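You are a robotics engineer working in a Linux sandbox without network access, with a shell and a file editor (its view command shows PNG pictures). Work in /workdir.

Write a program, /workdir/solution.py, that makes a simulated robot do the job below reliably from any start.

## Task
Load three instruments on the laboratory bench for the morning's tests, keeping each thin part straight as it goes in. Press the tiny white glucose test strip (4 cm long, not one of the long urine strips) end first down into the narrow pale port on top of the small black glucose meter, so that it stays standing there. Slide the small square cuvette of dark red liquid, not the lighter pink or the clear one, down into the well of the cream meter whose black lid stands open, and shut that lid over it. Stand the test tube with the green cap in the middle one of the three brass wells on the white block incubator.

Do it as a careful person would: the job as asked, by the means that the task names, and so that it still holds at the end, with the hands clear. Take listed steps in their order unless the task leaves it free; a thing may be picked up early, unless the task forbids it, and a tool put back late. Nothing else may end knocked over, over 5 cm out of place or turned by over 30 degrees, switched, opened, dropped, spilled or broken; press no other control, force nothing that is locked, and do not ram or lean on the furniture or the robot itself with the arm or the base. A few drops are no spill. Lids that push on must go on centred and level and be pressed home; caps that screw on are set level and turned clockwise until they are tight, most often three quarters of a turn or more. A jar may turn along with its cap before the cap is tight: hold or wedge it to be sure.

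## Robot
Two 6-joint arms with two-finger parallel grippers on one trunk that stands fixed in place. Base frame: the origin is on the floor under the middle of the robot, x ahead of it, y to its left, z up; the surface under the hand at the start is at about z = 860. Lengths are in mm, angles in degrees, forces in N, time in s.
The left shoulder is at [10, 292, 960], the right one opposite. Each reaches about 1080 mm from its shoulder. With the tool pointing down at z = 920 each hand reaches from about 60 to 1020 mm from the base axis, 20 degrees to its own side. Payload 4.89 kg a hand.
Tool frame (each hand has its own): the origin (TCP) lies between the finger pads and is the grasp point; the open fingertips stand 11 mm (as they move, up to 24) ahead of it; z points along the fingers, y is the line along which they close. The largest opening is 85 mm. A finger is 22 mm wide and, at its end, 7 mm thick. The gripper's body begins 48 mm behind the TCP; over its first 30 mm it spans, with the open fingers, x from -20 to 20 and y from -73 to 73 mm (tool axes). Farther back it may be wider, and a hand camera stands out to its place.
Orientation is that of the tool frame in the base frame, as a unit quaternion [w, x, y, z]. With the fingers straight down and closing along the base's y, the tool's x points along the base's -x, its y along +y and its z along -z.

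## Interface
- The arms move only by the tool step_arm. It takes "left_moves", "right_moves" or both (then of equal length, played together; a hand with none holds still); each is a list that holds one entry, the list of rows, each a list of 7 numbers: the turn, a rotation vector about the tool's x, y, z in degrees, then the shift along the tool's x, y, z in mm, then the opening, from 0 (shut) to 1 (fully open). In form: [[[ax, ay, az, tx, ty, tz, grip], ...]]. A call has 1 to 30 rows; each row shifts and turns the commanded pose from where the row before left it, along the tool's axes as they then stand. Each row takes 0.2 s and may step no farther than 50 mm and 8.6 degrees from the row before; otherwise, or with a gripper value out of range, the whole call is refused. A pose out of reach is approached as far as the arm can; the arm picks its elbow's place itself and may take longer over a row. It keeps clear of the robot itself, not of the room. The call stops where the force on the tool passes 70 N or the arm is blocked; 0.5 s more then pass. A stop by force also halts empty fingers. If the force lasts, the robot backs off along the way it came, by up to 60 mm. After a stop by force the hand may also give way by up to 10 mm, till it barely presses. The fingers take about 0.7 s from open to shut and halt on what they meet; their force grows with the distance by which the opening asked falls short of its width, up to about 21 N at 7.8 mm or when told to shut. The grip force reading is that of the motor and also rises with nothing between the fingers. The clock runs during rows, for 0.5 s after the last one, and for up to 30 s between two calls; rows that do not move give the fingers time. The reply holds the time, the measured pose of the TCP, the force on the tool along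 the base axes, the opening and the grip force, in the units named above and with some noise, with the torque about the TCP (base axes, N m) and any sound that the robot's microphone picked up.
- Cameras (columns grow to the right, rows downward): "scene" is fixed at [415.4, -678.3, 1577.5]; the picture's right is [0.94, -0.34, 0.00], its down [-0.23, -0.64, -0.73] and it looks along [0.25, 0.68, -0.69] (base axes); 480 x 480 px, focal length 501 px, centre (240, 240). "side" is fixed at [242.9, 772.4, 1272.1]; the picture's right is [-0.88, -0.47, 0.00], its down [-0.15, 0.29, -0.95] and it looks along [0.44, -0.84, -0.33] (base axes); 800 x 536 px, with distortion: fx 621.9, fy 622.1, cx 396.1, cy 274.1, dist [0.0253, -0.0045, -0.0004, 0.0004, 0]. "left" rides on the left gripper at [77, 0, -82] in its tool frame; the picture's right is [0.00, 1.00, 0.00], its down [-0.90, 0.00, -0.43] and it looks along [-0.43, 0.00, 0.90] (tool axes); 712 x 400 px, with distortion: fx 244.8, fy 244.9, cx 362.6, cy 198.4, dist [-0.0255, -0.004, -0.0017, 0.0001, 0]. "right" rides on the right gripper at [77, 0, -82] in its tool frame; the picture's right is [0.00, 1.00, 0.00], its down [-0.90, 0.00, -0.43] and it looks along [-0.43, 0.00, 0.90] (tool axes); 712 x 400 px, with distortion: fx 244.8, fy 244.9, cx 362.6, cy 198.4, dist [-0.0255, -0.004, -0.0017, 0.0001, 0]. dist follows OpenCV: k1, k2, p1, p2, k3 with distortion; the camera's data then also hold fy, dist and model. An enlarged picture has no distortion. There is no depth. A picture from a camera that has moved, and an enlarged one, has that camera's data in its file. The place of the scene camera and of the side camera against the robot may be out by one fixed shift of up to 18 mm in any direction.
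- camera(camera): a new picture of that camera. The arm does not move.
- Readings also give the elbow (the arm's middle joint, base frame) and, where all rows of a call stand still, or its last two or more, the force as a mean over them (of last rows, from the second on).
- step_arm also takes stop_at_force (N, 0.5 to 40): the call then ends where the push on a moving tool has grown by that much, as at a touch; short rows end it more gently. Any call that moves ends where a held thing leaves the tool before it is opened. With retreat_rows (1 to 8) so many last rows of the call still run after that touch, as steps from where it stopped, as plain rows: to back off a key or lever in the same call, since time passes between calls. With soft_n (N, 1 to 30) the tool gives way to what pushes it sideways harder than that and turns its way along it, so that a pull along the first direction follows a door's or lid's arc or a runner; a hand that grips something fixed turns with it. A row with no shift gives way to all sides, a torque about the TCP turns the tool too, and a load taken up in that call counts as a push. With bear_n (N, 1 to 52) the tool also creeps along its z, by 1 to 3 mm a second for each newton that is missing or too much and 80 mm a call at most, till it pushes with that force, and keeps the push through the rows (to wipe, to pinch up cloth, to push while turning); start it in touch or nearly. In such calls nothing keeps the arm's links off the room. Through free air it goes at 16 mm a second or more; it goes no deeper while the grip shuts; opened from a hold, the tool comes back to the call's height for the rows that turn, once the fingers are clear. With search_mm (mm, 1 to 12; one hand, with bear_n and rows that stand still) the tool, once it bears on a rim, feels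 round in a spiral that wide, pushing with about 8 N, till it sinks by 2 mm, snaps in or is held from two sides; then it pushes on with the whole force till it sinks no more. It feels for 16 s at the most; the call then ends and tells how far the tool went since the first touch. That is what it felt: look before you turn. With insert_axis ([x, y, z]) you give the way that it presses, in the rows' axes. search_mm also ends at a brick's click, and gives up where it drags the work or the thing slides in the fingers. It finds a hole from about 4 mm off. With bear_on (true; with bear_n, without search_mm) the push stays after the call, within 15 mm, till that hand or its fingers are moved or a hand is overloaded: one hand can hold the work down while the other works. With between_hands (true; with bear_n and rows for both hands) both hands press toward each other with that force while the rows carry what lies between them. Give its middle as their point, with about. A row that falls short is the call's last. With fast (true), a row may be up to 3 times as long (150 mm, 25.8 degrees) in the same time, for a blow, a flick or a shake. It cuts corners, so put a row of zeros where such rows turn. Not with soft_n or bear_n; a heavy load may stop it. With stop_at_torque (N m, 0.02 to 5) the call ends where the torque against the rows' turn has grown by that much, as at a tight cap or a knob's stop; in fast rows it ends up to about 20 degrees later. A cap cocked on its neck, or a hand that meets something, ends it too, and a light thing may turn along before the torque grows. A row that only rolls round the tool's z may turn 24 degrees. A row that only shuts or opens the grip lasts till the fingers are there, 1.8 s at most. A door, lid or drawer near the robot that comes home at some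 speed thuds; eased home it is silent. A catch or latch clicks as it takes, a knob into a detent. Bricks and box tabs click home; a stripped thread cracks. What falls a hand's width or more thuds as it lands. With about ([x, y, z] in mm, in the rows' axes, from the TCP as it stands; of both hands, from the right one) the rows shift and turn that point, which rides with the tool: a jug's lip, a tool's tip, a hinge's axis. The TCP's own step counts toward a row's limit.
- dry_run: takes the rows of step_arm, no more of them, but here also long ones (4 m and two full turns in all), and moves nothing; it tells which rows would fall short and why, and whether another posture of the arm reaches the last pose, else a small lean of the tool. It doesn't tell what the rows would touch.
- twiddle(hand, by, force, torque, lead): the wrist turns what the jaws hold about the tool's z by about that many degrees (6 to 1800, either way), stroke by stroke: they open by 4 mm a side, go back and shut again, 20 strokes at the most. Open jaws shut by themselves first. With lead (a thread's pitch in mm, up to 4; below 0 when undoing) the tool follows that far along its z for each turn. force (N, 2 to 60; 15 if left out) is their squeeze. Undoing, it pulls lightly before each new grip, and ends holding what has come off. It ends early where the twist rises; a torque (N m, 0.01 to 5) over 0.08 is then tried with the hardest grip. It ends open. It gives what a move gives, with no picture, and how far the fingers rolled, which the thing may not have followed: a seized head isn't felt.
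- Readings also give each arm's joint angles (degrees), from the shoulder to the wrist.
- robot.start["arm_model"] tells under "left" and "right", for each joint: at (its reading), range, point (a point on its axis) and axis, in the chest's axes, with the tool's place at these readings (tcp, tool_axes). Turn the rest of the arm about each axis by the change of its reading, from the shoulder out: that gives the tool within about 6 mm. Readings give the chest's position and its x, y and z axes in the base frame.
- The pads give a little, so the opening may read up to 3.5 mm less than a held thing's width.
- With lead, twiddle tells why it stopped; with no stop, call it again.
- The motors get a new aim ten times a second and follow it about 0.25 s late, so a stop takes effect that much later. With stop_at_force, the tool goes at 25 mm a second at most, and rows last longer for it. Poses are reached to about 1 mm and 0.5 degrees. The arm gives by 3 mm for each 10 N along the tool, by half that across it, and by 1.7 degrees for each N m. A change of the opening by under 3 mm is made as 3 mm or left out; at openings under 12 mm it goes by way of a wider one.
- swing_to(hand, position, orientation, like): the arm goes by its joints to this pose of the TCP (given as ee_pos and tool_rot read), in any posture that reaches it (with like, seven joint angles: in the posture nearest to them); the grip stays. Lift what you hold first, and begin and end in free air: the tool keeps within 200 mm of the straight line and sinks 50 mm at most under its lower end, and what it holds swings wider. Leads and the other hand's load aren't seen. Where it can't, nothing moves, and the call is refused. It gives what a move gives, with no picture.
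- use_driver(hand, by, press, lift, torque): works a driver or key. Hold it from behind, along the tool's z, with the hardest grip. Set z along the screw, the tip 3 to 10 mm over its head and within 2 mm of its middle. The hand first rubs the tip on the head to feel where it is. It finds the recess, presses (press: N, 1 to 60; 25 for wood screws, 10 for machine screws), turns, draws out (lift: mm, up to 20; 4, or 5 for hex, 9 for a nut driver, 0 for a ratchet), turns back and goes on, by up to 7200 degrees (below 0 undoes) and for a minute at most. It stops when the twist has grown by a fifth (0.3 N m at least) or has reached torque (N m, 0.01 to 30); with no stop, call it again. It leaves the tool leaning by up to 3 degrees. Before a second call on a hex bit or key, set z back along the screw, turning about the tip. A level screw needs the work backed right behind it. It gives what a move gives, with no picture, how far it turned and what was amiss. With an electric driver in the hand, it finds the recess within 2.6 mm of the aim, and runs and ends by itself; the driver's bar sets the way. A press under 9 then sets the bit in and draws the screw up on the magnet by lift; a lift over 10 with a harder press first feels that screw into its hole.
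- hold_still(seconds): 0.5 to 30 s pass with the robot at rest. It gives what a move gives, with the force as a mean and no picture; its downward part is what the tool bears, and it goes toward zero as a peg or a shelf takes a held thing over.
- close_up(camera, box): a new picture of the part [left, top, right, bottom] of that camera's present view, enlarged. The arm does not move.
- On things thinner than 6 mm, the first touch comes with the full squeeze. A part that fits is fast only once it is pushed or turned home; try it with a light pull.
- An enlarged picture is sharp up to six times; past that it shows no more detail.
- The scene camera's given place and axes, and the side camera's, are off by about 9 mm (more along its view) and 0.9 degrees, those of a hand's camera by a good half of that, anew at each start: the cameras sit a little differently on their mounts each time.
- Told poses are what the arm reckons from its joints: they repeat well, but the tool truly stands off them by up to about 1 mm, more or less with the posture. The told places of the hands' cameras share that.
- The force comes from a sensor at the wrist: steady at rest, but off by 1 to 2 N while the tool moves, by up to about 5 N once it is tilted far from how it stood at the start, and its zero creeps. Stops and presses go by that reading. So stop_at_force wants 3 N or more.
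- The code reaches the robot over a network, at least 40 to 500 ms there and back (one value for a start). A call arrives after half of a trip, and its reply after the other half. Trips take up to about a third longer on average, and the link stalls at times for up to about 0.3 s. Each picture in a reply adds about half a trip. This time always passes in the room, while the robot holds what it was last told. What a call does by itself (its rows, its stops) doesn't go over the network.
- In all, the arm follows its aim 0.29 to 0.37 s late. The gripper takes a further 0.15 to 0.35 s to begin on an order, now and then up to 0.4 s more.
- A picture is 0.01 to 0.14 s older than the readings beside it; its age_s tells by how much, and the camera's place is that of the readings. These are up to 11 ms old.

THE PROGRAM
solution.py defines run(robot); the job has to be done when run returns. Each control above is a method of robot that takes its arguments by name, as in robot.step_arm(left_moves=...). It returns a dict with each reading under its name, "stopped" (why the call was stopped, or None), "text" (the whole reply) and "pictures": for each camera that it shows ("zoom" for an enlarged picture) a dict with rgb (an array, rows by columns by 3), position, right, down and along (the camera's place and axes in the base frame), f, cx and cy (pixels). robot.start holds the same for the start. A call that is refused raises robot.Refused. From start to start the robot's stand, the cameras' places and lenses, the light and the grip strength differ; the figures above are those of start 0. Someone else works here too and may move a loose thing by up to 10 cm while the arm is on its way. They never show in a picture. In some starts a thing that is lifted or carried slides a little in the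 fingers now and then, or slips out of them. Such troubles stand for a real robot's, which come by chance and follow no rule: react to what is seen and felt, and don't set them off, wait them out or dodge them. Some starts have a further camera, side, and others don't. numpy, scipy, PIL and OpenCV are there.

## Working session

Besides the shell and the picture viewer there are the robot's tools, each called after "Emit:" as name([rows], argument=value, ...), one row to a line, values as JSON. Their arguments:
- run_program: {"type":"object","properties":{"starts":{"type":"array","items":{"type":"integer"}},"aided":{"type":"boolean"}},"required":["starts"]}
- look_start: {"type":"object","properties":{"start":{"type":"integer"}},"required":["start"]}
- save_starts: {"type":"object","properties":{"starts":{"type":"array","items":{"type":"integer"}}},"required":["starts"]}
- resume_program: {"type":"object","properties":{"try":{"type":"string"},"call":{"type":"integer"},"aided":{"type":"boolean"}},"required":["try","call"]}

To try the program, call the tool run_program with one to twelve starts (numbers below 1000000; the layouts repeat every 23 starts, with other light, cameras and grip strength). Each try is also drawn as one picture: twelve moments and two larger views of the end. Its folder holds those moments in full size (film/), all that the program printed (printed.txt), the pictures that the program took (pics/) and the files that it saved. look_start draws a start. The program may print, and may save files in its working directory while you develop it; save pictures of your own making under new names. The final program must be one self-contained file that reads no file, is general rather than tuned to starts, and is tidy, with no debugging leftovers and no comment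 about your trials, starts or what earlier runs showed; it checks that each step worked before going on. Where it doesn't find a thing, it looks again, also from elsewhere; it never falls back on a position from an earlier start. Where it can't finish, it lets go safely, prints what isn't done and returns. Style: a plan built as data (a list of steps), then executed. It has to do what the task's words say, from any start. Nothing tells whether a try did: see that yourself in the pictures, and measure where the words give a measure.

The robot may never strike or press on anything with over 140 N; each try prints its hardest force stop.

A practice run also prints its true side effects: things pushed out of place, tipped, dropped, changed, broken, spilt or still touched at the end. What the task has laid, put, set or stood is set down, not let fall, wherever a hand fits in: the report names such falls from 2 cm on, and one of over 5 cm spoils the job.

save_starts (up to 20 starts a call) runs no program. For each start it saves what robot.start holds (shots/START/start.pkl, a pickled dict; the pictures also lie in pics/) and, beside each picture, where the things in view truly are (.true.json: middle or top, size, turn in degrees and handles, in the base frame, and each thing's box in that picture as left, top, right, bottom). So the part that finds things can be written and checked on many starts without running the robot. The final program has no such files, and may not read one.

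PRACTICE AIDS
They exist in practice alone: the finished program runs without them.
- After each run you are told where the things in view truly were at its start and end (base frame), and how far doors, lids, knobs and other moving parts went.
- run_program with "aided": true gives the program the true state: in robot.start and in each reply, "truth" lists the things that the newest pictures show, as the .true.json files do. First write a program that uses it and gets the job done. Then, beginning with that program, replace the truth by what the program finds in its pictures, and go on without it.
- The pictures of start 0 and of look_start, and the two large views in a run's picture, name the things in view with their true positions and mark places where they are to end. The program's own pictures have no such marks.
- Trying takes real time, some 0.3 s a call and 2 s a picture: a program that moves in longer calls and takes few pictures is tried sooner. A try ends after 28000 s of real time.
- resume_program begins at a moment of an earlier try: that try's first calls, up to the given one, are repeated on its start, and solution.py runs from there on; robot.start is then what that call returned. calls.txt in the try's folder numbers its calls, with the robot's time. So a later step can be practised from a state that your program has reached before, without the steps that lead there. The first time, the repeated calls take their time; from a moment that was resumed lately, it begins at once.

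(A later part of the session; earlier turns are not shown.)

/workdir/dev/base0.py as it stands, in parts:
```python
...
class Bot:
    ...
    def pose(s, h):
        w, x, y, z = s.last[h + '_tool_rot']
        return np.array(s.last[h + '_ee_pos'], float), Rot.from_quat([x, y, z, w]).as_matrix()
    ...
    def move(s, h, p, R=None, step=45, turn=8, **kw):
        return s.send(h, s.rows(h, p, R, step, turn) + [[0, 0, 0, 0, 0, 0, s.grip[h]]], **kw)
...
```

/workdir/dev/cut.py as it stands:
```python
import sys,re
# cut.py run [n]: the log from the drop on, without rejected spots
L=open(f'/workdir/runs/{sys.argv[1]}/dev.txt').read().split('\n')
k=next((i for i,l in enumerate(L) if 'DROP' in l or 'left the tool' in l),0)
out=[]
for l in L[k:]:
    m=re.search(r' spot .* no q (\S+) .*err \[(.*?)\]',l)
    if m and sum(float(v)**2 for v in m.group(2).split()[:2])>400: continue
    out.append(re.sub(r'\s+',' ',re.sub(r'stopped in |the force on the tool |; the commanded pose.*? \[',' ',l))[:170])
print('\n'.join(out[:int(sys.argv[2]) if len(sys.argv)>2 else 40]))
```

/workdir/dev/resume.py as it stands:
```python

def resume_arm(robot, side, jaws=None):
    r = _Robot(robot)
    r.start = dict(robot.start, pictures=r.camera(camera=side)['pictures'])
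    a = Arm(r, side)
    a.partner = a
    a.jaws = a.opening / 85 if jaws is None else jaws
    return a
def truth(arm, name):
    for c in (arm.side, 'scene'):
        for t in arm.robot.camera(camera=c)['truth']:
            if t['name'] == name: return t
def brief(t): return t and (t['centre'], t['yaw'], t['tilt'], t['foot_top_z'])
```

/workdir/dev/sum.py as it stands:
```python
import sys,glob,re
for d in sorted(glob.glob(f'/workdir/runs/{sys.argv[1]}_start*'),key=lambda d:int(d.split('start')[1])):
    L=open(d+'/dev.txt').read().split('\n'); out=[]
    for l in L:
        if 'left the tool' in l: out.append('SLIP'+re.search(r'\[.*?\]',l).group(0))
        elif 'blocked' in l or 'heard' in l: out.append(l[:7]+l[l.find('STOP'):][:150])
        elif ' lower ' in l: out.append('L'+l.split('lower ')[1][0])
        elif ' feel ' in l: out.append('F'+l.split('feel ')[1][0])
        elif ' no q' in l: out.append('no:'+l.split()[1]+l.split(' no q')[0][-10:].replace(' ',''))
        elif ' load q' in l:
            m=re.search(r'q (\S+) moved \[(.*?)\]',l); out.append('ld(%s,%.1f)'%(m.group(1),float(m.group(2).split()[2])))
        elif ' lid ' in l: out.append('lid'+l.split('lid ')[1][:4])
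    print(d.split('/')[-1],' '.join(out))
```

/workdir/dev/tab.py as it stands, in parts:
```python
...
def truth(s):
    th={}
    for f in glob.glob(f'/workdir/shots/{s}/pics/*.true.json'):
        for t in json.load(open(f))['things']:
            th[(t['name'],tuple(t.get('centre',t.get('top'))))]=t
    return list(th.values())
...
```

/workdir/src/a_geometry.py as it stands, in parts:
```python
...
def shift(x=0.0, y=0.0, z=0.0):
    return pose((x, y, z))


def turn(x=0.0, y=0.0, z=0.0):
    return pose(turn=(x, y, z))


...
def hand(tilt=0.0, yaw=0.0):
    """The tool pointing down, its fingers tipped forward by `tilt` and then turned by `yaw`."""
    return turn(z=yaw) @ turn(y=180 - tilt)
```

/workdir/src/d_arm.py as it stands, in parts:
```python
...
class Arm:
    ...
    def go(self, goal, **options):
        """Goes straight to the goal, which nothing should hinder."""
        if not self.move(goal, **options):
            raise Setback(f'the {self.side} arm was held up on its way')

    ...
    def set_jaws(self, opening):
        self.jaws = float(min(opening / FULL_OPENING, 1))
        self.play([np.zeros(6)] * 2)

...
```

```bash
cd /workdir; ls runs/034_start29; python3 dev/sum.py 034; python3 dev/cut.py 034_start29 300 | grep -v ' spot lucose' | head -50
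```

```text
calls.txt
dev.txt
film.png
printed.txt
solution.py
trace.txt
034_start1 SLIP[640.2, -430.0, 955.4] no:#13sestrip1 ld(1.00,0.7) LF ld(1.00,0.1) LT ld(0.98,-0.4) LT lid93.4 lid0.01 no:#36brasswell no:#40appedtube ld(1.00,-0.2) LT
034_start5 ld(1.00,1.0) LT SLIP[555.0, -60.8, 1050.4] no:#22cuvette1 no:#23cuvette1 no:#24edcuvette no:#27encuvette no:#28encuvette LF SLIP[449.6, 26.0, 1097.4] no:#33cuvette1 no:#34edcuvette no:#37encuvette no:#38encuvette LF ld(0.96,-2.9) LT lid93.5 lid-0.1 no:#55appedtube ld(0.97,-0.0) LT
034_start13 ld(1.00,1.1) LF ld(1.00,-2.7) LF FT ld(0.89,-0.7) LT lid94.0  210.2 STOP stopped in row 26 (right hand): the force on the tool changed by as much as was asked; the commanded pose now  [783.4, -130.4, 992.9] [0.7, -2.4, lid-0.0 no:#34appedtube ld(0.94,-0.3) LT
034_start18 no:#7cosestrip ld(1.00,0.4) LT ld(0.97,0.1) LT lid93.7 lid-0.2 no:#29brasswell ld(1.00,0.7) LT
034_start19 no:#7cosestrip ld(1.00,0.3) LT ld(0.93,-0.1) LT lid93.1 lid-0.2 no:#29brasswell no:#33appedtube ld(0.97,-0.2) LT
034_start28 ld(1.00,-0.4) LT ld(0.99,-0.9) LT lid93.5 lid-0.1 no:#30brasswell no:#34appedtube ld(0.93,-0.4) LT
034_start29 no:#5cosestrip SLIP[691.6, -381.6, 956.4] no:#10sestrip1 no:#11sestrip1 no:#13sestrip1 no:#14cosestrip no:#16sestrip1 no:#19cosestrip no:#23llenstrip no:#24llenstrip no:#27llenstrip no:#28llenstrip no:#29enstrip1 no:#30sestrip1 no:#31sestrip1 no:#39llenstrip no:#40llenstrip no:#44sestrip1 no:#45sestrip1 no:#46enstrip1 no:#47cosestrip no:#48cosestrip no:#49sestrip1 no:#52sestrip1 no:#53sestrip1 no:#54cosestrip no:#55cosestrip no:#57sestrip1 no:#60cosestrip no:#63llenstrip no:#64llenstrip no:#67llenstrip no:#68llenstrip no:#69enstrip1 ld(0.99,-1.1) LT lid93.5 lid-0.0 no:#89appedtube ld(1.00,-0.0) LT
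034_start30 ld(1.00,1.0) LF ld(1.00,0.0) LT no:#16ter'swell ld(0.96,-0.2) LT lid94.0  161.5 STOP stopped in row 26 (right hand): the force on the tool changed by as much as was asked; the commanded pose now  [786.7, -129.7, 995.1] [1.3, -3.7, lid-0.3 no:#34appedtube ld(0.97,-0.0) LT
 64.7 call 49 STOP row 7 (right hand): the held thing left the tool 691.6, -381.6, 956.4] [0.6, 0.3, -0.3] 0.0 []
 70.0 #10 glance lucose strip 1 no q 0.78 like [0.] err [-107.97 -10.68 73.44] yaw -0.3
 73.3 #11 measure lucose strip 1 no q 0.63 like [0.] err [-29.38 30.12 22.27] yaw -0.9
 88.1 #13 measure lucose strip 1 no q 0.36 like [1.] err [-145.81 -88.49 78.94] yaw -22.2
 100.8 #16 measure lucose strip 1 no q 0.35 like [0.] err [-142.19 -49. 79.33] yaw 0.5
 105.0 #22 spot fallen strip OK q 0.61 err [ 4.27 -0.76 -0.1 ] yaw -90.2
 105.0 #23 spot fallen strip no q 0.42 err [-4.94 6.89 19.9 ] yaw -90.3
 105.0 #24 spot fallen strip no q 0.41 err [-11.75 12.57 34.9 ] yaw -90.4
 105.0 #25 spot fallen strip OK q 0.77 err [1.38 1.46 2.44] yaw -92.3
 105.0 #26 spot fallen strip OK q 0.70 err [-7.82 10.19 22.44] yaw -92.0
 105.0 #27 spot fallen strip no q 0.42 err [-14.08 12.89 37.45] yaw -93.1
 121.4 #29 measure fallen strip 1 no q 0.40 like [1.] err [ 2.01 -2.86 2.1 ] yaw -96.2
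 130.1 #30 measure lucose strip 1 no q 0.47 like [0.] err [-8.96 1.02 22.94] yaw 0.5
 133.4 #31 measure lucose strip 1 no q 0.13 like [0.] err [-16.29 12.28 36.8 ] yaw -0.6
 138.8 #38 spot fallen strip OK q 0.65 err [ 3.26 -0.27 -0.11] yaw -89.8
 138.8 #39 spot fallen strip no q 0.42 err [-8.58 -7.33 19.9 ] yaw -96.7
 138.8 #40 spot fallen strip no q 0.42 err [-12.49 -13.11 34.9 ] yaw -90.8
 138.8 #41 spot fallen strip OK q 0.81 err [ 0.8 -2.04 2.45] yaw -93.4
 138.8 #42 spot fallen strip OK q 0.70 err [-8.29 -7.07 22.45] yaw -92.3
 138.8 #43 spot fallen strip OK q 0.71 err [-15.15 -12.53 37.45] yaw -93.1
 152.7 #44 measure lucose strip 1 no q 0.45 like [0.] err [-126.05 -102.48 23.04] yaw 14.0
 154.9 #45 measure lucose strip 1 no q 0.24 like [1.] err [-126.24 -110.51 79. ] yaw 22.9
 161.9 #46 measure fallen strip 1 no q 0.43 like [1.] err [ 2.03 -2.97 2.69] yaw -95.5
 204.2 #49 glance lucose strip 1 no q 1.00 like [0.] err [-107.94 -10.71 73.5 ] yaw -0.0
 220.2 #52 measure lucose strip 1 no q 0.37 like [1.] err [-126.09 -102.05 37.02] yaw 7.6
 223.2 #53 measure lucose strip 1 no q 0.21 like [0.] err [-148.33 -90.34 78.47] yaw 12.0
 235.3 #57 measure lucose strip 1 no q 0.14 like [0.] err [-144.61 -41.98 78.98] yaw -1.0
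 239.4 #62 spot fallen strip OK q 0.61 err [ 4.33 -0.93 -0.1 ] yaw -90.3
 239.4 #63 spot fallen strip no q 0.44 err [-4.8 6.67 19.9 ] yaw -90.4
 239.4 #64 spot fallen strip no q 0.41 err [-11.6 12.44 34.9 ] yaw -90.2
 239.4 #65 spot fallen strip OK q 0.81 err [1.54 1.41 2.44] yaw -92.5
 239.4 #66 spot fallen strip OK q 0.71 err [-7.75 10.04 22.44] yaw -92.3
 239.4 #67 spot fallen strip no q 0.40 err [-14.05 12.85 37.45] yaw -92.9
 256.6 #69 measure fallen strip 1 no q 0.46 like [1.] err [ 2.65 -0.58 2.3 ] yaw -98.0
 293.0 #70 spot meter's well OK q 0.95 err [ 2.44 0.01 -0.03] yaw 0.1
 299.8 #71 measure meter's well 1 OK q 1.00 like [1.] err [ 0.74 -0.39 0.5 ] yaw 0.2
 301.9 #72 measure meter's well 2 OK q 1.00 like [1. 1.] err [ 0.46 -0.59 0.82] yaw 0.0
 305.0 #73 measure meter's well 3 OK q 1.00 like [1. 1. 1.] err [ 0.54 -0.63 0.72] yaw 0.0
 311.1 #74 spot red cuvette OK q 1.00 err [ 2.07 0.03 -0. ] yaw 2.1
 311.1 #75 spot red cuvette OK q 1.00 err [-5.68 -3.68 14.98] yaw 2.4
 320.1 #76 measure red cuvette 1 OK q 1.00 like [1.] err [ 0.45 -0.35 2.36] yaw -0.0
 322.2 #77 measure red cuvette 2 OK q 1.00 like [1. 1.] err [ 2.41 -0.26 0.08] yaw 0.4
 336.3 #78 glance meter's well 1 OK q 1.00 like [1.] err [ 0.68 -0.78 0.72] yaw 0.1
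 336.3 #79 load q 0.99 moved [-0.53 -0.1 -1.09 -0. 0.41 0. ] err [ 2.01 -0.5 0.71] tilt 0 open 12.8
 342.3 lower True [-0.31 -0.1 12.95]
 345.3 call 296 STOP row 11 (right hand): changed by as much as was asked 899.2, -80.9, 982.5] [2.3, 0.0, 1.7] 12.8 []
 350.4 #80 glance red cuvette 1 OK q 0.99 like [1.] err [ 0.78 -0.98 1.41] yaw 0.3
 354.3 #81 glance meter's well 1 OK q 1.00 like [1.] err [ 0.58 -0.76 0.72] yaw 0.0
 357.8 #82 lid 93.50000317177016
 389.6 call 322 STOP row 26 (right hand): changed by as much as was asked 834.6, -80.9, 993.9] [4.5, -0.6, 3.0] 44.2 []
```

```bash
cd /workdir; head -16 runs/034_start29/dev.txt | cut -c1-170; grep -n . runs/034_start29/trace.txt | awk -F: '{print $2 $3 $4}' | awk '$1>52 && $1<66 || $1>250 && $1<292' | sed 's/  */ /g' | cut -c1-190; grep -v '^$' runs/034_start29/calls.txt | sed -n '245,275p' | cut -c1-220
```

```text
  20.4 #0 spot meter's port OK q 1.00 err [ 1.43 -0.69  0.02] yaw -0.1
  29.7 #1 measure meter's port 1 OK q 0.99 like [1.] err [ 1.04 -1.05 -0.32] yaw 0.0
  31.9 #2 measure meter's port 2 OK q 0.99 like [1. 1.] err [ 1.01 -1.06 -0.04] yaw -0.0
  39.1 #3 spot lucose strip OK q 1.00 err [ 1.18 -0.4  -0.  ] yaw 2.9
  39.1 #4 spot lucose strip OK q 1.00 err [-9.44 -1.29 14.  ] yaw 4.0
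  39.1 #5 spot lucose strip no q 0.55 err [ -96.89 -128.95   14.01] yaw -13.4
  39.1 #6 spot lucose strip OK q 0.64 err [-41.19  -4.96  56.  ] yaw 15.6
  39.1 #7 spot lucose strip OK q 0.61 err [-115.84 -112.96   56.  ] yaw -17.5
  52.3 #8 measure lucose strip 1 OK q 1.00 like [1.] err [ 1.53 -1.24 -0.64] yaw 0.4
  55.9 #9 measure lucose strip 2 OK q 1.00 like [1. 1.] err [ 1.42 -1.23 -0.5 ] yaw 0.2
  64.7    call 49 STOP stopped in row 7 (right hand): the held thing left the tool; the commanded pose is now the measured one [691.6, -381.6, 956.4] [0.6, 0.3, -0.3] 0.0
  70.0 #10 glance lucose strip 1 no q 0.78 like [0.] err [-107.97  -10.68   73.44] yaw -0.3
  73.3 #11 measure lucose strip 1 no q 0.63 like [0.] err [-29.38  30.12  22.27] yaw -0.9
  78.7 #12 spot lucose strip OK q 0.62 err [-144.37  -82.86   79.  ] yaw -21.5
  88.1 #13 measure lucose strip 1 no q 0.36 like [1.] err [-145.81  -88.49   78.94] yaw -22.2
  92.6 #14 spot lucose strip no q 0.32 err [-151.26  -29.39   79.  ] yaw 33.7
 52.3 40 go 4 aim [ 595.16 -462.32 983. ] off [-0.56 -0.18 0. ] [-0.16 -0. 0.12] F [0.4, 0.0, 0.5] open 30.1 {}
 54.4 42 go 3 aim [ 691.18 -380.4 983. ] off [ 0.42 0.4 -0.4 ] [-0. -0. -0.04] F [0.0, 0.2, 0.8] open 30.1 {}
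 55.9 43 go 3 aim [ 691.18 -380.4 938. ] off [-0.08 -0.3 -0.4 ] [ 0.08 -0.08 -0.04] F [0.3, 0.1, 0.4] open 30.1 {}
 57.7 45 go 2 aim [ 691.42 -381.23 937.5 ] off [-0.42 -0.37 0.4 ] [ 0.08 -0.08 -0.14] F [0.0, 0.2, 0.3] open 30.1 {}
 60.2 46 grasp 6 aim [ 691.42 -381.23 907.5 ] off [ 0.38 -0.37 0.1 ] [ 0.08 -0.08 -0.14] F [0.1, 0.0, 0.3] open 30.1 {'stop_at_force' 5}
 62.2 48 grasp 2 aim [ 691.61 -381.41 907.55] off [ 0.19 -0.19 0.15] [ 0.06 -0.06 -0.1 ] F [-0.1, 0.2, 0.0] open 1.6 {}
 64.7 49 go 7 aim [ 691.61 -381.41 956.55] off [-0.01 -0.19 -0.15] [ 0.06 -0.06 -0.1 ] F [0.6, 0.3, -0.3] open 0.0 {}
 254.8 230 go 11 aim [ 650. -410.08 1040. ] off [ 0.1 -0.62 0.4 ] [-0. -0.16 0.11] F [0.4, 0.3, 0.8] open 30.1 {}
 256.6 231 go 4 aim [ 685.44 -410.08 1009.99] off [ 0.06 -0.02 -0.29] [-0. -0.16 0.03] F [0.3, 0.5, 0.4] open 30.1 {}
 258.3 233 go 2 aim [ 650. -410.09 1040. ] off [ 0.3 -0.01 0. ] [ 0.08 -0.03 0.02] F [0.5, 0.4, -0.3] open 30.1 {}
 261.2 234 go 23 aim [ 605.9 -473.87 1040. ] off [26.7 39.77 0.5 ] [ -0.48 -0.45 105.64] F [0.8, 0.8, -0.1] open 30.1 {}
 262.5 235 back_off 2 aim [ 632.6 -434.1 1040.5] off [ 0. 0. -0.2] [ 0.09 -0.13 0.11] F [0.7, 0.6, -0.1] open 30.1 {}
 264.4 236 back_off 5 aim [ 632.67 -433.71 1080.5 ] off [-0.57 -0.49 0.1 ] [ 0.11 -0.02 0.11] F [0.1, 0.3, -0.5] open 30.1 {}
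 265.5 237 go 14 aim [ 611.01 -421.06 1040. ] off [ 21.29 -12.24 40.8 ] [ -0.28 -0.47 109.43] F [0.2, -0.1, -0.6] open 30.1 {}
 266.8 238 back_off 2 aim [ 632.3 -433.3 1080.8] off [0. 0. 0.] [ 0. 0. -0.] F [0.4, 0.0, -0.5] open 30.1 {}
 268.7 239 back_off 5 aim [ 632.43 -433. 1120.8 ] off [-0.03 -0.2 -0.9 ] [ 0. 0. -0.] F [0.2, 0.4, -0.1] open 30.1 {}
 269.8 240 go 14 aim [ 611.01 -421.06 1040. ] off [ 21.59 -11.14 80. ] [ -0.28 -0.47 108.97] F [0.3, 0.2, 0.2] open 30.1 {}
 271.1 241 back_off 2 aim [ 632.6 -432.2 1120. ] off [ 0. -0.1 0. ] [0.13 0.09 0. ] F [0.6, 0.4, 0.0] open 30.1 {}
 273.2 242 back_off 6 aim [ 632.73 -431.9 1160. ] off [-0.23 0.8 -0.2 ] [0.13 0.09 0. ] F [0.5, 0.1, -0.2] open 30.1 {}
 274.3 243 go 14 aim [ 611.01 -421.06 1040. ] off [ 21.49 -10.04 119.7 ] [ -0.28 -0.28 108.97] F [0.1, 0.1, 0.1] open 30.1 {}
 275.6 244 back_off 2 aim [ 632.5 -431.1 1159.7] off [0. 0. 0.1] [-0.13 -0.09 -0. ] F [0.7, 0.3, -0.2] open 30.1 {}
 277.4 245 back_off 5 aim [ 632.54 -430.86 1199.7 ] off [ 0.36 0.66 -0.4 ] [ 0. 0. -0.] F [0.5, 0.1, -0.1] open 30.1 {}
 278.5 246 go 14 aim [ 611.01 -421.06 1040. ] off [ 22.19 -8.14 158.3 ] [ -0.76 -0.76 108.97] F [0.4, 0.0, 0.1] open 30.1 {}
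 279.8 247 back_off 2 aim [ 633.2 -429.2 1198.3] off [ 0. -0.1 0. ] [0. 0. 0.] F [0.0, 0.0, 0.1] open 30.1 {}
 281.9 248 back_off 6 aim [ 633.31 -428.57 1238.29] off [-0.01 -0.43 0.71] [0. 0. 0.] F [0.2, 0.1, -0.4] open 30.1 {}
 283.0 249 go 14 aim [ 611.01 -421.06 1040. ] off [ 22.59 -6.44 197.9 ] [ -0.85 -0.85 108.5 ] F [0.2, 0.3, -0.1] open 30.1 {}
 284.3 250 back_off 2 aim [ 633.6 -427.5 1237.9] off [ 0. -0.1 0. ] [ 0.11 -0.02 0. ] F [0.4, 0.3, 0.1] open 30.1 {}
 286.2 251 back_off 5 aim [ 633.72 -426.79 1277.89] off [-0.32 -0.21 -0.59] [-0. 0. 0.] F [0.3, 0.0, -0.2] open 30.1 {}
 291.3 252 go 21 aim [ 650. -130. 1120.] off [-0.5 -0.3 -0. ] [0.14 0.09 0.08] F [2.4, -0.4, 1.2] open 30.1 {}
245 277.4 s step_arm
246 278.5 s step_arm
247 279.8 s step_arm
248 281.9 s step_arm
249 283.0 s step_arm
250 284.3 s step_arm
251 286.2 s step_arm
252 291.3 s step_arm
253 293.0 s step_arm
254 293.2 s camera
255 293.8 s close_up
256 294.6 s close_up
257 295.3 s close_up
258 295.9 s close_up
259 298.0 s step_arm
260 299.8 s step_arm
261 300.0 s close_up
262 301.9 s step_arm
263 302.2 s close_up
264 303.5 s step_arm
265 305.0 s step_arm
266 305.3 s close_up
267 306.9 s step_arm
268 309.0 s step_arm
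269 311.1 s step_arm
270 311.4 s camera
271 311.8 s close_up
272 312.7 s close_up
273 313.5 s close_up
274 314.3 s close_up
275 314.9 s close_up
```

View /workdir/runs/034_start29/film.png

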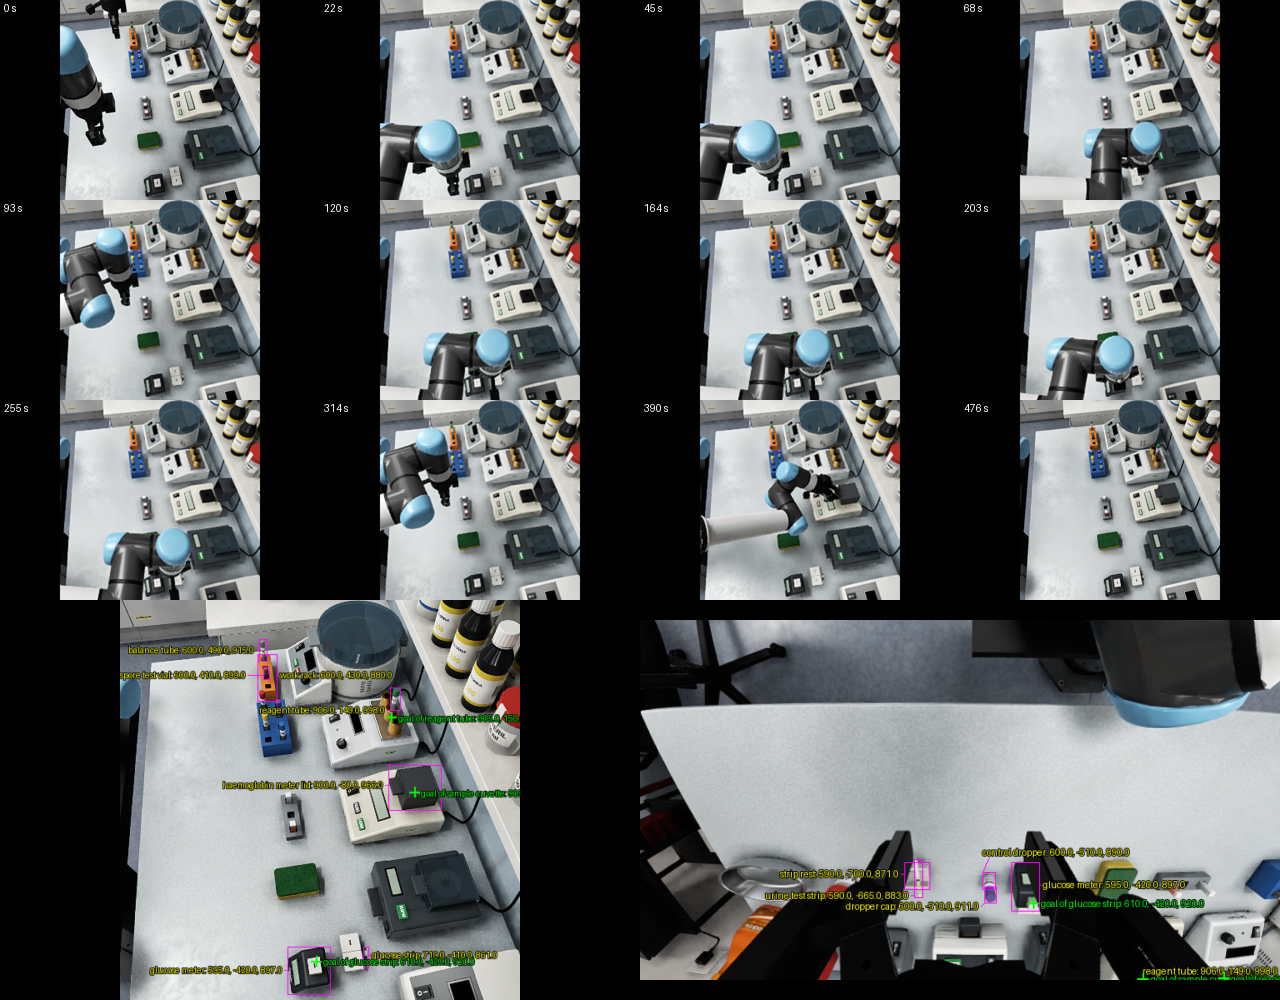

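```bash
cd /workdir; cat dev/mk.sh; cat dev/x_pinch.py; echo ------; cat dev/x_flip.py; ls runs | grep -E '^0(19|20|24|25|26|30)'; for r in runs/025* runs/026*; do echo $r; head -c 1500 $r/printed.txt; done
```

```text
#!/bin/sh
cd /workdir; cat src/*.py dev/footer.py dev/resume.py $1 > solution.py; python3 -m py_compile solution.py

def run(robot):
    a = resume_arm(robot, 'right')
    for along, opening, shut, dy, spin in ((6, 13, 6.5, 0, 0), (6, 13, 5.5, 0, 0), (6, 21, 0, 4, 0), (6, 21, 0, 0, 15), (6, 16, 0, 0, 180), (6, 13, 6.0, 0, 0), (6, 16, 0, 0, 0)):
        t = truth(a, 'glucose strip'); yaw = t['yaw'] % 180 - 270
        place = shift(*t['centre'][:2], 860) @ turn(z=yaw)
        goal = place @ shift(along - 20, dy, 24) @ hand() @ turn(z=180 + spin)
        a.set_jaws(opening); a.go(shift(z=25) @ goal); a.go(shift(z=5) @ goal, step=10)
        a.move(shift(z=-8) @ goal, step=1, guided=True, stop_at_force=3)
        z0 = a.pose[2, 3]
        a.set_jaws(shut)
        o = a.opening; z1 = a.pose[2, 3]; F = _S['F']
        a.move(shift(z=8) @ a.aim, step=4); t2 = truth(a, 'glucose strip')
        print(opening, shut, dy, spin, 'z', z0, round(z1, 1), 'open', o, a.opening, F, brief(t2))
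        a.move(shift(z=-7 if t2['centre'][2] > 863 else 0) @ a.aim, step=4); a.set_jaws(16); a.move(shift(z=60) @ a.aim)
------

def run(robot):
    a = resume_arm(robot, 'right')
    for opening, dy, to, deep in ((14, 5, 26, 0), (14, -5, 26, 0), (14, 4.3, 26, 0), (14, 6, 26, 0), (14, 5, 26, 1), (4, 0, 16, 0), (0, 1.5, 16, 0), (14, 7, 26, 0), (14, -6, 26, 1)):
        t = truth(a, 'glucose strip'); yaw = t['yaw'] % 180 - 270
        place = shift(*t['centre'][:2], 860) @ turn(z=yaw)
        goal = place @ shift(0, dy, 24) @ hand() @ turn(z=180)
        a.set_jaws(opening); a.go(shift(z=25) @ goal); a.go(shift(z=6) @ goal, step=10)
        a.move(shift(z=-8) @ goal, step=1, guided=True, stop_at_force=3)
        z0 = a.pose[2, 3]; t1 = truth(a, 'glucose strip')
        if deep: a.move(shift(z=-deep) @ a.aim, guided=True)
        a.set_jaws(to)
        a.move(shift(z=40) @ a.aim, step=10); t2 = truth(a, 'glucose strip')
        print(opening, dy, to, deep, 'z', z0, brief(t1)[:3], brief(t2)[:3])
019_start23
020_start23
024_start3
025_start3
026_start3
030_start3
runs/025_start3
6 21 press z 884.1 885.2 open 0.0 0.0 [-0.4, -0.5, 6.7] ([506.0, -432.0, 861.0], -78.0, 90, [860.0, 862.0])
6 21 plain z 884.1 885.3 open 0.0 0.0 [-0.7, -0.5, 2.3] ([506.0, -433.0, 861.0], -78.0, 90, [860.0, 862.0])
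6 21 press z 884.1 885.1 open 0.0 0.0 [-1.1, -0.5, 7.9] ([506.0, -433.0, 861.0], -78.0, 90, [860.0, 862.0])
6 14 plain z 884.4 885.4 open 0.0 0.0 [0.2, -0.4, 2.2] ([506.0, -433.0, 861.0], -78.0, 90, [860.0, 862.0])
6 21 bear z 884.1 885.2 open 0.0 0.5 [0.0, -1.0, 5.1] ([506.0, -433.0, 861.0], -78.0, 90, [860.0, 862.0])
6 14 press z 884.3 885.5 open 0.0 0.0 [-0.2, -0.8, 6.7] ([506.0, -433.0, 861.0], -78.0, 90, [860.0, 862.0])
6 14 slow z 884.4 885.5 open 0.0 4.1 [0.0, -0.3, 1.9] ([506.0, -433.0, 861.0], -78.0, 90, [860.0, 862.0])
6 21 plain z 884.2 884.3 open 6.0 6.0 [0.3, -0.2, -0.5] ([508.0, -442.0, 868.0], 102.0, 90, [867.0, 869.0])
runs/026_start3
13 6.5 0 0 z 884.3 884.7 open 6.0 6.0 [0.5, -0.8, 1.2] ([505.0, -432.0, 861.0], -78.0, 90, [860.0, 862.0])
13 5.5 0 0 z 884.4 884.9 open 6.0 6.0 [1.0, -0.8, 0.8] ([505.0, -432.0, 861.0], -78.0, 90, [860.0, 862.0])
21 0 4 0 z 884.3 885.4 open 0.0 0.0 [0.3, -0.3, 2.7] ([506.0, -435.0, 861.0], -78.0, 90, [860.0, 862.0])
21 0 0 15 z 884.2 885.5 open 0.0 0.0 [0.5, -0.6, 2.6] ([506.0, -433.0, 861.0], -78.0, 90, [860.0, 862.0])
16 0 0 180 z 884.4 885.2 open 0.0 0.0 [-0.3, -0.9, 2.9] ([507.0, -433.0, 861.0], -78.0, 90, [860.0, 862.0])
13 6.0 0 0 z 884.3 884.8 open 6.0 6.0 [0.2, -1.3, 0.7] ([507.0, -433.0, 861.0], -78.0, 90, [860.0, 862.0])
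16 0 0 0 z 884.6 885.4 open 0.0 0.0 [-0.5, -0.8, 1.9] ([507.0, -433.0, 861.0], -78.0, 90, [860.0, 862.0])
```

```bash
cd /workdir; cat dev/resume.py; head -3 runs/026_start3/calls.txt runs/030_start3/calls.txt; grep -n DROP -A1 runs/024_start3/dev.txt runs/029_start6/dev.txt | cut -c1-150; grep -n -i 'resum' runs/026_start3/* | head -3 | cut -c1-200; grep ' go ' runs/024_start3/trace.txt | awk '$1>60' | head -12 | cut -c1-90
```

```text
def resume_arm(robot, side, jaws=None):
    r = _Robot(robot)
    r.start = dict(robot.start, pictures=r.camera(camera=side)['pictures'])
    a = Arm(r, side)
    a.partner = a
    a.jaws = a.opening / 85 if jaws is None else jaws
    return a
def truth(arm, name):
    for c in (arm.side, 'scene'):
        for t in arm.robot.camera(camera=c)['truth']:
            if t['name'] == name: return t
def brief(t): return t and (t['centre'], t['yaw'], t['tilt'], t['foot_top_z'])
==> runs/026_start3/calls.txt <==
1 3.1 s step_arm
2 4.5 s step_arm
3 6.9 s step_arm

==> runs/030_start3/calls.txt <==
1 3.1 s step_arm
2 4.5 s step_arm
3 6.9 s step_arm
runs/029_start6/dev.txt:8:  70.8 DROP the glucose strip row 9 [ 589.7 -420.6  998.7]
runs/029_start6/dev.txt-9-  70.8    lies [ 688. -447.  861.] (90, 116.0)
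runs/026_start3/solution.py:1171:def resume_arm(robot, side, jaws=None):
runs/026_start3/solution.py:1185:    a = resume_arm(robot, 'right')
 119.1 4 go 3 aim [ 518.69 -428.09  909.  ] off [ 0.51 -0.71  0.1 ] [-0.24  0.09  0.07] F 
 120.8 5 go 4 aim [ 518.69 -428.09  889.  ] off [-0.09 -0.51  0.1 ] [-0.24  0.09  0.07] F 
 135.8 15 go 2 aim [ 505. -431.  909.] off [-0.7 -0.3 -0.1] [-0.24  0.09  0.07] F [0.2, -0
 137.4 16 go 3 aim [ 505. -431.  889.] off [ 0.3 -0.3  0.4] [ 0.02 -0.23  0.07] F [0.1, -0
 156.8 26 go 24 aim [ 493.31 -442.91  909.  ] off [ 0.49  0.21 -1.1 ] [-0.1  -0.13 -0.17] 
 158.4 27 go 3 aim [ 493.31 -442.91  889.  ] off [-0.01  0.11 -0.4 ] [-0.1  -0.13 -0.29] F
 175.0 38 go 2 aim [ 493.31 -441.91  909.  ] off [0.19 0.21 0.  ] [-0.   -0.    0.07] F [0
 176.8 39 go 4 aim [ 493.31 -441.91  889.  ] off [ 0.59 -0.29 -0.5 ] [-0.   -0.    0.07] F
 194.2 50 go 2 aim [ 493.31 -441.91  909.  ] off [-0.21  0.21 -0.3 ] [-0.   -0.    0.07] F
 195.7 51 go 3 aim [ 493.31 -441.91  889.  ] off [0.09 0.21 0.  ] [-0.   -0.    0.07] F [0
 213.0 62 go 2 aim [ 493.31 -441.91  909.  ] off [ 0.09 -0.29  0.1 ] [-0.   -0.    0.07] F
 214.8 63 go 4 aim [ 493.31 -441.91  889.  ] off [ 0.09 -0.19 -0.5 ] [-0.   -0.    0.07] F
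```

```bash
cd /workdir; awk '$2>100 && $2<122' runs/026_start3/calls.txt; head -5 runs/026_start3/trace.txt | cut -c1-100; grep -n 'left the tool' runs/*/dev.txt | cut -c1-60,140-220
```

```text
69 100.6 s close_up
70 101.7 s close_up
71 102.8 s close_up
72 103.8 s close_up
73 105.9 s step_arm
74 107.9 s step_arm
75 108.3 s close_up
76 110.4 s step_arm
77 110.8 s close_up
78 113.0 s step_arm
79 114.4 s step_arm
80 114.8 s camera
81 115.4 s camera
82 117.5 s step_arm
83 119.1 s step_arm
84 120.8 s step_arm
 117.5 3 run 2 aim [ 519.  -427.6  993.7] off [ 0.  -0.3 -0.1] [-0.11 -0.01 -0.  ] F [0.3, -0.9, -1.
 119.1 4 go 3 aim [ 518.69 -428.09  909.  ] off [ 0.31 -0.81  0.2 ] [-0.11 -0.01  0.07] F [-0.2, -0.
 120.8 5 go 4 aim [ 518.69 -428.09  889.  ] off [ 0.51 -1.01  0.5 ] [-0.1  -0.13  0.07] F [0.9, -1.4
 123.4 6 run 15 aim [ 518.69 -428.09  876.  ] off [ 0.31 -0.71  8.3 ] [-0.11 -0.01  0.07] F [0.9, -0
 125.0 7 run 2 aim [ 519.  -428.8  884.3] off [-0.1  0.   0.4] [-0.1  -0.13  0.07] F [0.5, -0.8, 1.2
runs/010_start1/dev.txt:8:  46.1    call 36 STOP stopped in  measured one [564.2, -518.8, 1043.4] [0.4, -0.2, -0.2] 0.0 []
runs/013_start13/dev.txt:19: 106.0    call 72 STOP stopped ihe measured one [554.0, -109.9, 962.1] [0.1, -1.2, -0.1] 0.0 []
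runs/014_start19/dev.txt:7:  47.5    call 34 STOP stopped ine measured one [639.3, -379.1, 956.7] [0.3, -1.1, 0.2] 0.0 []
runs/014_start19/dev.txt:10:  66.2    call 47 STOP stopped ihe measured one [639.6, -379.8, 956.0] [0.8, -0.4, 0.4] 0.0 []
runs/020_start23/dev.txt:4:  86.5    call 25 STOP stopped ine measured one [453.5, -328.2, 898.1] [1.4, -1.2, -1.0] 0.0 []
runs/021_start1/dev.txt:16:  67.7    call 53 STOP stopped ine measured one [639.9, -430.3, 950.0] [0.1, -0.7, -0.1] 0.0 []
runs/024_start3/dev.txt:2: 126.6    call 8 STOP stopped in rmeasured one [518.5, -428.5, 891.7] [0.6, -0.7, -1.0] 0.0 []
runs/024_start3/dev.txt:4: 143.2    call 19 STOP stopped in  measured one [505.0, -431.5, 891.7] [-0.1, -0.7, -1.3] 0.0 []
runs/025_start3/dev.txt:2: 131.7    call 9 STOP stopped in rmeasured one [518.9, -428.8, 890.8] [0.7, -0.8, -1.3] 0.0 []
runs/025_start3/dev.txt:4: 148.6    call 20 STOP stopped in  measured one [519.8, -429.1, 891.5] [0.2, -0.5, -1.8] 0.0 []
runs/025_start3/dev.txt:6: 167.7    call 32 STOP stopped in  measured one [519.9, -430.0, 890.2] [0.3, -0.6, -1.5] 0.0 []
runs/025_start3/dev.txt:8: 184.2    call 43 STOP stopped in  measured one [519.8, -429.9, 892.9] [1.0, -1.4, -1.2] 0.0 []
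runs/025_start3/dev.txt:10: 207.6    call 55 STOP stopped ine measured one [519.9, -430.5, 891.3] [0.9, -0.4, -1.6] 0.5 []
runs/025_start3/dev.txt:12: 225.8    call 67 STOP stopped ine measured one [520.2, -430.2, 890.7] [0.5, -0.3, -1.2] 0.0 []
runs/025_start3/dev.txt:14: 242.5    call 78 STOP stopped ine measured one [520.2, -430.3, 892.0] [1.0, -1.3, -1.5] 4.1 []
runs/026_start3/dev.txt:4: 159.0    call 30 STOP stopped in  measured one [519.9, -432.5, 891.6] [0.4, -1.5, -1.1] 0.0 []
runs/026_start3/dev.txt:6: 175.8    call 41 STOP stopped in  measured one [519.7, -431.6, 891.7] [1.0, -1.3, -1.1] 0.0 []
runs/026_start3/dev.txt:8: 196.2    call 52 STOP stopped in  measured one [519.2, -429.5, 892.4] [0.9, -0.4, -2.1] 0.0 []
runs/026_start3/dev.txt:11: 233.1    call 74 STOP stopped ine measured one [521.4, -429.7, 892.3] [1.4, -0.5, -0.9] 0.0 []
runs/033_start2/dev.txt:77: 362.6    call 270 STOP stopped ihe measured one [437.1, -60.1, 915.5] [-0.5, -0.4, 1.2] 0.0 ['heard: thud, thud']
runs/034_start1/dev.txt:14:  66.2    call 53 STOP stopped ine measured one [640.2, -430.0, 955.4] [-0.2, -0.6, -0.2] 0.0 []
runs/034_start29/dev.txt:11:  64.7    call 49 STOP stopped ihe measured one [691.6, -381.6, 956.4] [0.6, 0.3, -0.3] 0.0 []
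runs/034_start5/dev.txt:25: 131.1    call 99 STOP stopped ine measured one [555.0, -60.8, 1050.4] [-0.6, 1.3, 0.9] 0.0 ['heard: thud']
runs/034_start5/dev.txt:42: 230.6    call 156 STOP stopped ihe measured one [449.6, 26.0, 1097.4] [-0.5, -1.1, -1.7] 0.0 ['heard: thud, thud'
```

```bash
cd /workdir; cat > dev/x_pinch2.py <<'E'

def run(robot):
    a = resume_arm(robot, 'right')
    for along, opening, spin, pitch, roll, dy in ((23, 16, 0, 0, 0, 0), (36, 16, 0, 0, 0, 0), (-6, 16, 0, 0, 0, 0), (20, 47, 90, 0, 0, 0), (20, 16, 0, 10, 0, 0), (20, 16, 0, 0, 8, 0), (20, 16, 0, 0, 20, 0)):
        t = truth(a, 'glucose strip'); yaw = t['yaw'] % 180 - 270
        place = shift(*t['centre'][:2], 860) @ turn(z=yaw)
        goal = place @ shift(along - 20, dy, 0) @ hand() @ turn(z=180 + spin) @ turn(x=roll, y=pitch) @ shift(z=-24)
        a.set_jaws(opening); a.go(shift(z=70) @ goal); a.move(shift(z=9) @ goal, step=10, stop_at_force=4)
        a.move(shift(z=-8) @ goal, step=1, guided=True, stop_at_force=3)
        z0 = a.pose[2, 3]
        a.set_jaws(0)
        o = a.opening; z1 = a.pose[2, 3]; F = _S['F']
        a.move(shift(z=8) @ a.aim, step=4); t2 = truth(a, 'glucose strip')
        print(along, opening, spin, pitch, roll, dy, 'z', z0, round(z1, 1), 'open', o, a.opening, F, brief(t2))
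        a.move(shift(z=-7 if t2['centre'][2] > 863 else 0) @ a.aim, step=4); a.set_jaws(opening); a.move(shift(z=70) @ a.aim)
E
dev/mk.sh dev/x_pinch2.py
```

```text
(no output)
```

Emit:
resume_program(try="026_start3", call=79, aided=true)

```text
start 3: the program crashed; ended at 115 s after 1 calls; force stops 0; side effects: none; picture: runs/035_start3/film.png
truly, at the start (base frame, mm): glucose strip middle [690.0, -380.0, 884.0], turned -90.0 degrees; glucose meter strip port top [610.0, -420.0, 920.0], turned -90.0 degrees; sample cuvette middle [610.0, -60.0, 888.0], turned -90.0 degrees; haemoglobin meter cuvette well top [905.0, -80.0, 932.0], turned -90.0 degrees; haemoglobin meter lid middle [986.0, -80.0, 977.0], turned to 95.0 degrees (shut 0.0, open 95.0); reagent tube middle [600.0, 450.0, 915.0], turned -90.0 degrees; block incubator middle well top [905.0, 150.0, 948.0], turned -90.0 degrees; blood tube middle [580.0, 200.0, 915.0], turned -90.0 degrees; blood tube middle [620.0, 160.0, 915.0], turned -90.0 degrees; sponge middle [600.0, -230.0, 876.0]; blood tube middle [620.0, 240.0, 915.0], turned -90.0 degrees; blood tube middle [580.0, 280.0, 915.0], turned -90.0 degrees; sample rack middle [600.0, 220.0, 885.0], turned -90.0 degrees; glucose meter middle [595.0, -420.0, 897.0], turned -90.0 degrees; control cuvette middle [610.0, -100.0, 888.0], turned -90.0 degrees; blank cuvette middle [610.0, -20.0, 888.0], turned -90.0 degrees
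truly, at the end (base frame, mm): glucose strip middle [505.0, -431.0, 861.0], turned -78.0 degrees; glucose meter strip port top [610.0, -420.0, 920.0], turned -90.0 degrees; sample cuvette middle [610.0, -60.0, 888.0], turned -90.0 degrees; haemoglobin meter cuvette well top [905.0, -80.0, 932.0], turned -90.0 degrees; haemoglobin meter lid middle [986.0, -80.0, 977.0], turned to 95.0 degrees (shut 0.0, open 95.0); reagent tube middle [600.0, 450.0, 915.0], turned -90.0 degrees; block incubator middle well top [905.0, 150.0, 948.0], turned -90.0 degrees; glucose meter middle [595.0, -420.0, 897.0], turned -90.0 degrees; dropper cap middle [600.0, -510.0, 911.0], turned -90.0 degrees; control dropper middle [600.0, -510.0, 890.0], turned -90.0 degrees; strip stand middle [690.0, -398.0, 869.0], turned -90.0 degrees; sponge middle [600.0, -230.0, 876.0]; urine test strip middle [590.0, -665.0, 883.0], turned 0.0 degrees; label printer power switch middle [768.0, -366.0, 902.0], turned to -0.0 degrees (shut 0.0, open 24.0); urine strip reader power switch middle [796.0, -500.0, 944.0], turned to -0.0 degrees (shut 0.0, open 24.0); label printer print key middle [800.0, -350.0, 937.0], slid to -0.0 (shut 0.0, open 2.0)
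truly, parts that move: haemoglobin meter lid turns from 0 (shut) to 95 (open) degrees: 95 at the start, 95 to 95 on the way, 95 at the end; label printer power switch turns from 0 (shut) to 24 (open) degrees: -0 at the start, -0 to -0 on the way, -0 at the end; label printer print key slides from 0 (shut) to 2 (open) mm: -0 at the start, -0 to -0 on the way, -0 at the end; urine strip reader power switch turns from 0 (shut) to 24 (open) degrees: -0 at the start, -0 to -0 on the way, -0 at the end; urine strip reader start key slides from 0 (shut) to 2 (open) mm: -0 at the start, -0 to -0 on the way, -0 at the end
Traceback (most recent call last):
  File "solution.py", line 1201, in run
    a = resume_arm(robot, 'right')
  File "solution.py", line 1190, in resume_arm
    a = Arm(r, side)
TypeError: Arm.__init__() missing 1 required positional argument: 'places'
```

```bash
cd /workdir; sed -i 's/Arm(r, side)/Arm(r, side, {})/' dev/resume.py; dev/mk.sh dev/x_pinch2.py
```

```text
(no output)
```

Emit:
resume_program(try="026_start3", call=79, aided=true)

```text
start 3: the program crashed; ended at 149 s after 21 calls; force stops 0; side effects: none; picture: runs/036_start3/film.png
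truly, at the start (base frame, mm): glucose strip middle [690.0, -380.0, 884.0], turned -90.0 degrees; glucose meter strip port top [610.0, -420.0, 920.0], turned -90.0 degrees; sample cuvette middle [610.0, -60.0, 888.0], turned -90.0 degrees; haemoglobin meter cuvette well top [905.0, -80.0, 932.0], turned -90.0 degrees; haemoglobin meter lid middle [986.0, -80.0, 977.0], turned to 95.0 degrees (shut 0.0, open 95.0); reagent tube middle [600.0, 450.0, 915.0], turned -90.0 degrees; block incubator middle well top [905.0, 150.0, 948.0], turned -90.0 degrees; blood tube middle [580.0, 200.0, 915.0], turned -90.0 degrees; blood tube middle [620.0, 160.0, 915.0], turned -90.0 degrees; sponge middle [600.0, -230.0, 876.0]; blood tube middle [620.0, 240.0, 915.0], turned -90.0 degrees; blood tube middle [580.0, 280.0, 915.0], turned -90.0 degrees; sample rack middle [600.0, 220.0, 885.0], turned -90.0 degrees; glucose meter middle [595.0, -420.0, 897.0], turned -90.0 degrees; control cuvette middle [610.0, -100.0, 888.0], turned -90.0 degrees; blank cuvette middle [610.0, -20.0, 888.0], turned -90.0 degrees
truly, at the end (base frame, mm): glucose meter strip port top [610.0, -420.0, 920.0], turned -90.0 degrees; sample cuvette middle [610.0, -60.0, 888.0], turned -90.0 degrees; haemoglobin meter cuvette well top [905.0, -80.0, 932.0], turned -90.0 degrees; haemoglobin meter lid middle [986.0, -80.0, 977.0], turned to 95.0 degrees (shut 0.0, open 95.0); reagent tube middle [600.0, 450.0, 915.0], turned -90.0 degrees; block incubator middle well top [905.0, 150.0, 948.0], turned -90.0 degrees; glucose meter middle [595.0, -420.0, 897.0], turned -90.0 degrees; control dropper middle [600.0, -510.0, 890.0], turned -90.0 degrees; strip stand middle [690.0, -398.0, 869.0], turned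 -90.0 degrees; sponge middle [600.0, -230.0, 876.0]; urine test strip middle [590.0, -665.0, 883.0], turned 0.0 degrees; urine test strip middle [590.0, -700.0, 883.0], turned 0.0 degrees; strip rest middle [590.0, -700.0, 871.0], turned -90.0 degrees; label printer power switch middle [768.0, -366.0, 902.0], turned to -0.0 degrees (shut 0.0, open 24.0); urine strip reader power switch middle [796.0, -500.0, 944.0], turned to -0.0 degrees (shut 0.0, open 24.0); label printer print key middle [800.0, -350.0, 937.0], slid to -0.0 (shut 0.0, open 2.0)
truly, parts that move: haemoglobin meter lid turns from 0 (shut) to 95 (open) degrees: 95 at the start, 95 to 95 on the way, 95 at the end; label printer power switch turns from 0 (shut) to 24 (open) degrees: -0 at the start, -0 to -0 on the way, -0 at the end; urine strip reader power switch turns from 0 (shut) to 24 (open) degrees: -0 at the start, -0 to -0 on the way, -0 at the end; label printer print key slides from 0 (shut) to 2 (open) mm: -0 at the start, -0 to -0 on the way, -0 at the end
23 16 0 0 0 0 z 884.2 885.6 open 0.0 0.0 [0.4, -0.2, 2.0] ([506.0, -432.0, 861.0], -78.0, 90, [860.0, 862.0])
36 16 0 0 0 0 z 884.4 885.6 open 0.0 0.0 [-0.7, -1.5, 3.3] None
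Traceback (most recent call last):
  File "solution.py", line 1213, in run
    a.move(shift(z=-7 if t2['centre'][2] > 863 else 0) @ a.aim, step=4); a.set_jaws(opening); a.move(shift(z=70) @ a.aim)
                         ~~^^^^^^^^^^
TypeError: 'NoneType' object is not subscriptable
```

```bash
cd /workdir; sed -i "s/(23, 16, 0, 0, 0, 0), (36, 16, 0, 0, 0, 0), //; s/-7 if t2\['centre'\]\[2\] > 863 else 0/-7 if a.opening > 0.5 else 0/" dev/x_pinch2.py; dev/mk.sh dev/x_pinch2.py
```

```text
(no output)
```

Emit:
resume_program(try="026_start3", call=79, aided=true)

```text
start 3: the program ran to its end; ended at 217 s after 56 calls; force stops 0; side effects: none; picture: runs/037_start3/film.png
truly, at the start (base frame, mm): glucose strip middle [690.0, -380.0, 884.0], turned -90.0 degrees; glucose meter strip port top [610.0, -420.0, 920.0], turned -90.0 degrees; sample cuvette middle [610.0, -60.0, 888.0], turned -90.0 degrees; haemoglobin meter cuvette well top [905.0, -80.0, 932.0], turned -90.0 degrees; haemoglobin meter lid middle [986.0, -80.0, 977.0], turned to 95.0 degrees (shut 0.0, open 95.0); reagent tube middle [600.0, 450.0, 915.0], turned -90.0 degrees; block incubator middle well top [905.0, 150.0, 948.0], turned -90.0 degrees; blood tube middle [580.0, 200.0, 915.0], turned -90.0 degrees; blood tube middle [620.0, 160.0, 915.0], turned -90.0 degrees; sponge middle [600.0, -230.0, 876.0]; blood tube middle [620.0, 240.0, 915.0], turned -90.0 degrees; blood tube middle [580.0, 280.0, 915.0], turned -90.0 degrees; sample rack middle [600.0, 220.0, 885.0], turned -90.0 degrees; glucose meter middle [595.0, -420.0, 897.0], turned -90.0 degrees; control cuvette middle [610.0, -100.0, 888.0], turned -90.0 degrees; blank cuvette middle [610.0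, -20.0, 888.0], turned -90.0 degrees
truly, at the end (base frame, mm): glucose strip middle [514.0, -412.0, 861.0], turned -99.0 degrees; glucose meter strip port top [610.0, -420.0, 920.0], turned -90.0 degrees; sample cuvette middle [610.0, -60.0, 888.0], turned -90.0 degrees; haemoglobin meter cuvette well top [905.0, -80.0, 932.0], turned -90.0 degrees; haemoglobin meter lid middle [986.0, -80.0, 977.0], turned to 95.0 degrees (shut 0.0, open 95.0); reagent tube middle [600.0, 450.0, 915.0], turned -90.0 degrees; block incubator middle well top [905.0, 150.0, 948.0], turned -90.0 degrees; glucose meter middle [595.0, -420.0, 897.0], turned -90.0 degrees; dropper cap middle [600.0, -510.0, 911.0], turned -90.0 degrees; control dropper middle [600.0, -510.0, 890.0], turned -90.0 degrees; strip stand middle [690.0, -398.0, 869.0], turned -90.0 degrees; sponge middle [600.0, -230.0, 876.0]; label printer power switch middle [768.0, -366.0, 902.0], turned to -0.0 degrees (shut 0.0, open 24.0); urine test strip middle [590.0, -665.0, 883.0], turned 0.0 degrees; label printer print key middle [800.0, -350.0, 937.0], slid to -0.0 (shut 0.0, open 2.0); urine strip reader power switch middle [796.0, -500.0, 944.0], turned to -0.0 degrees (shut 0.0, open 24.0)
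truly, parts that move: haemoglobin meter lid turns from 0 (shut) to 95 (open) degrees: 95 at the start, 95 to 95 on the way, 95 at the end; label printer power switch turns from 0 (shut) to 24 (open) degrees: -0 at the start, -0 to -0 on the way, -0 at the end; urine strip reader power switch turns from 0 (shut) to 24 (open) degrees: -0 at the start, -0 to -0 on the way, -0 at the end; label printer print key slides from 0 (shut) to 2 (open) mm: -0 at the start, -0 to -0 on the way, -0 at the end; urine strip reader tray slides from 0 (shut) to 135 (open) mm: 0 at the start, 0 to 0 on the way, 0 at the end
-6 16 0 0 0 0 z 884.2 885.6 open 0.0 0.0 [0.6, -0.7, 2.3] ([506.0, -432.0, 861.0], -78.0, 90, [860.0, 862.0])
20 47 90 0 0 0 z 881.5 885.2 open 0.0 0.0 [-1.6, -1.9, 8.7] ([516.0, -430.0, 861.0], -78.0, 90, [860.0, 862.0])
20 16 0 10 0 0 z 885.9 885.9 open 5.5 6.0 [0.1, -0.5, -1.1] ([516.0, -430.0, 868.0], -79.0, 90, [868.0, 869.0])
20 16 0 0 8 0 z 885.8 885.8 open 0.0 0.0 [0.0, -0.5, -0.8] ([514.0, -412.0, 861.0], -99.0, 90, [860.0, 862.0])
20 16 0 0 20 0 z 887.4 887.3 open 0.0 0.0 [0.5, -1.8, -1.1] ([514.0, -412.0, 861.0], -99.0, 90, [860.0, 862.0])
```

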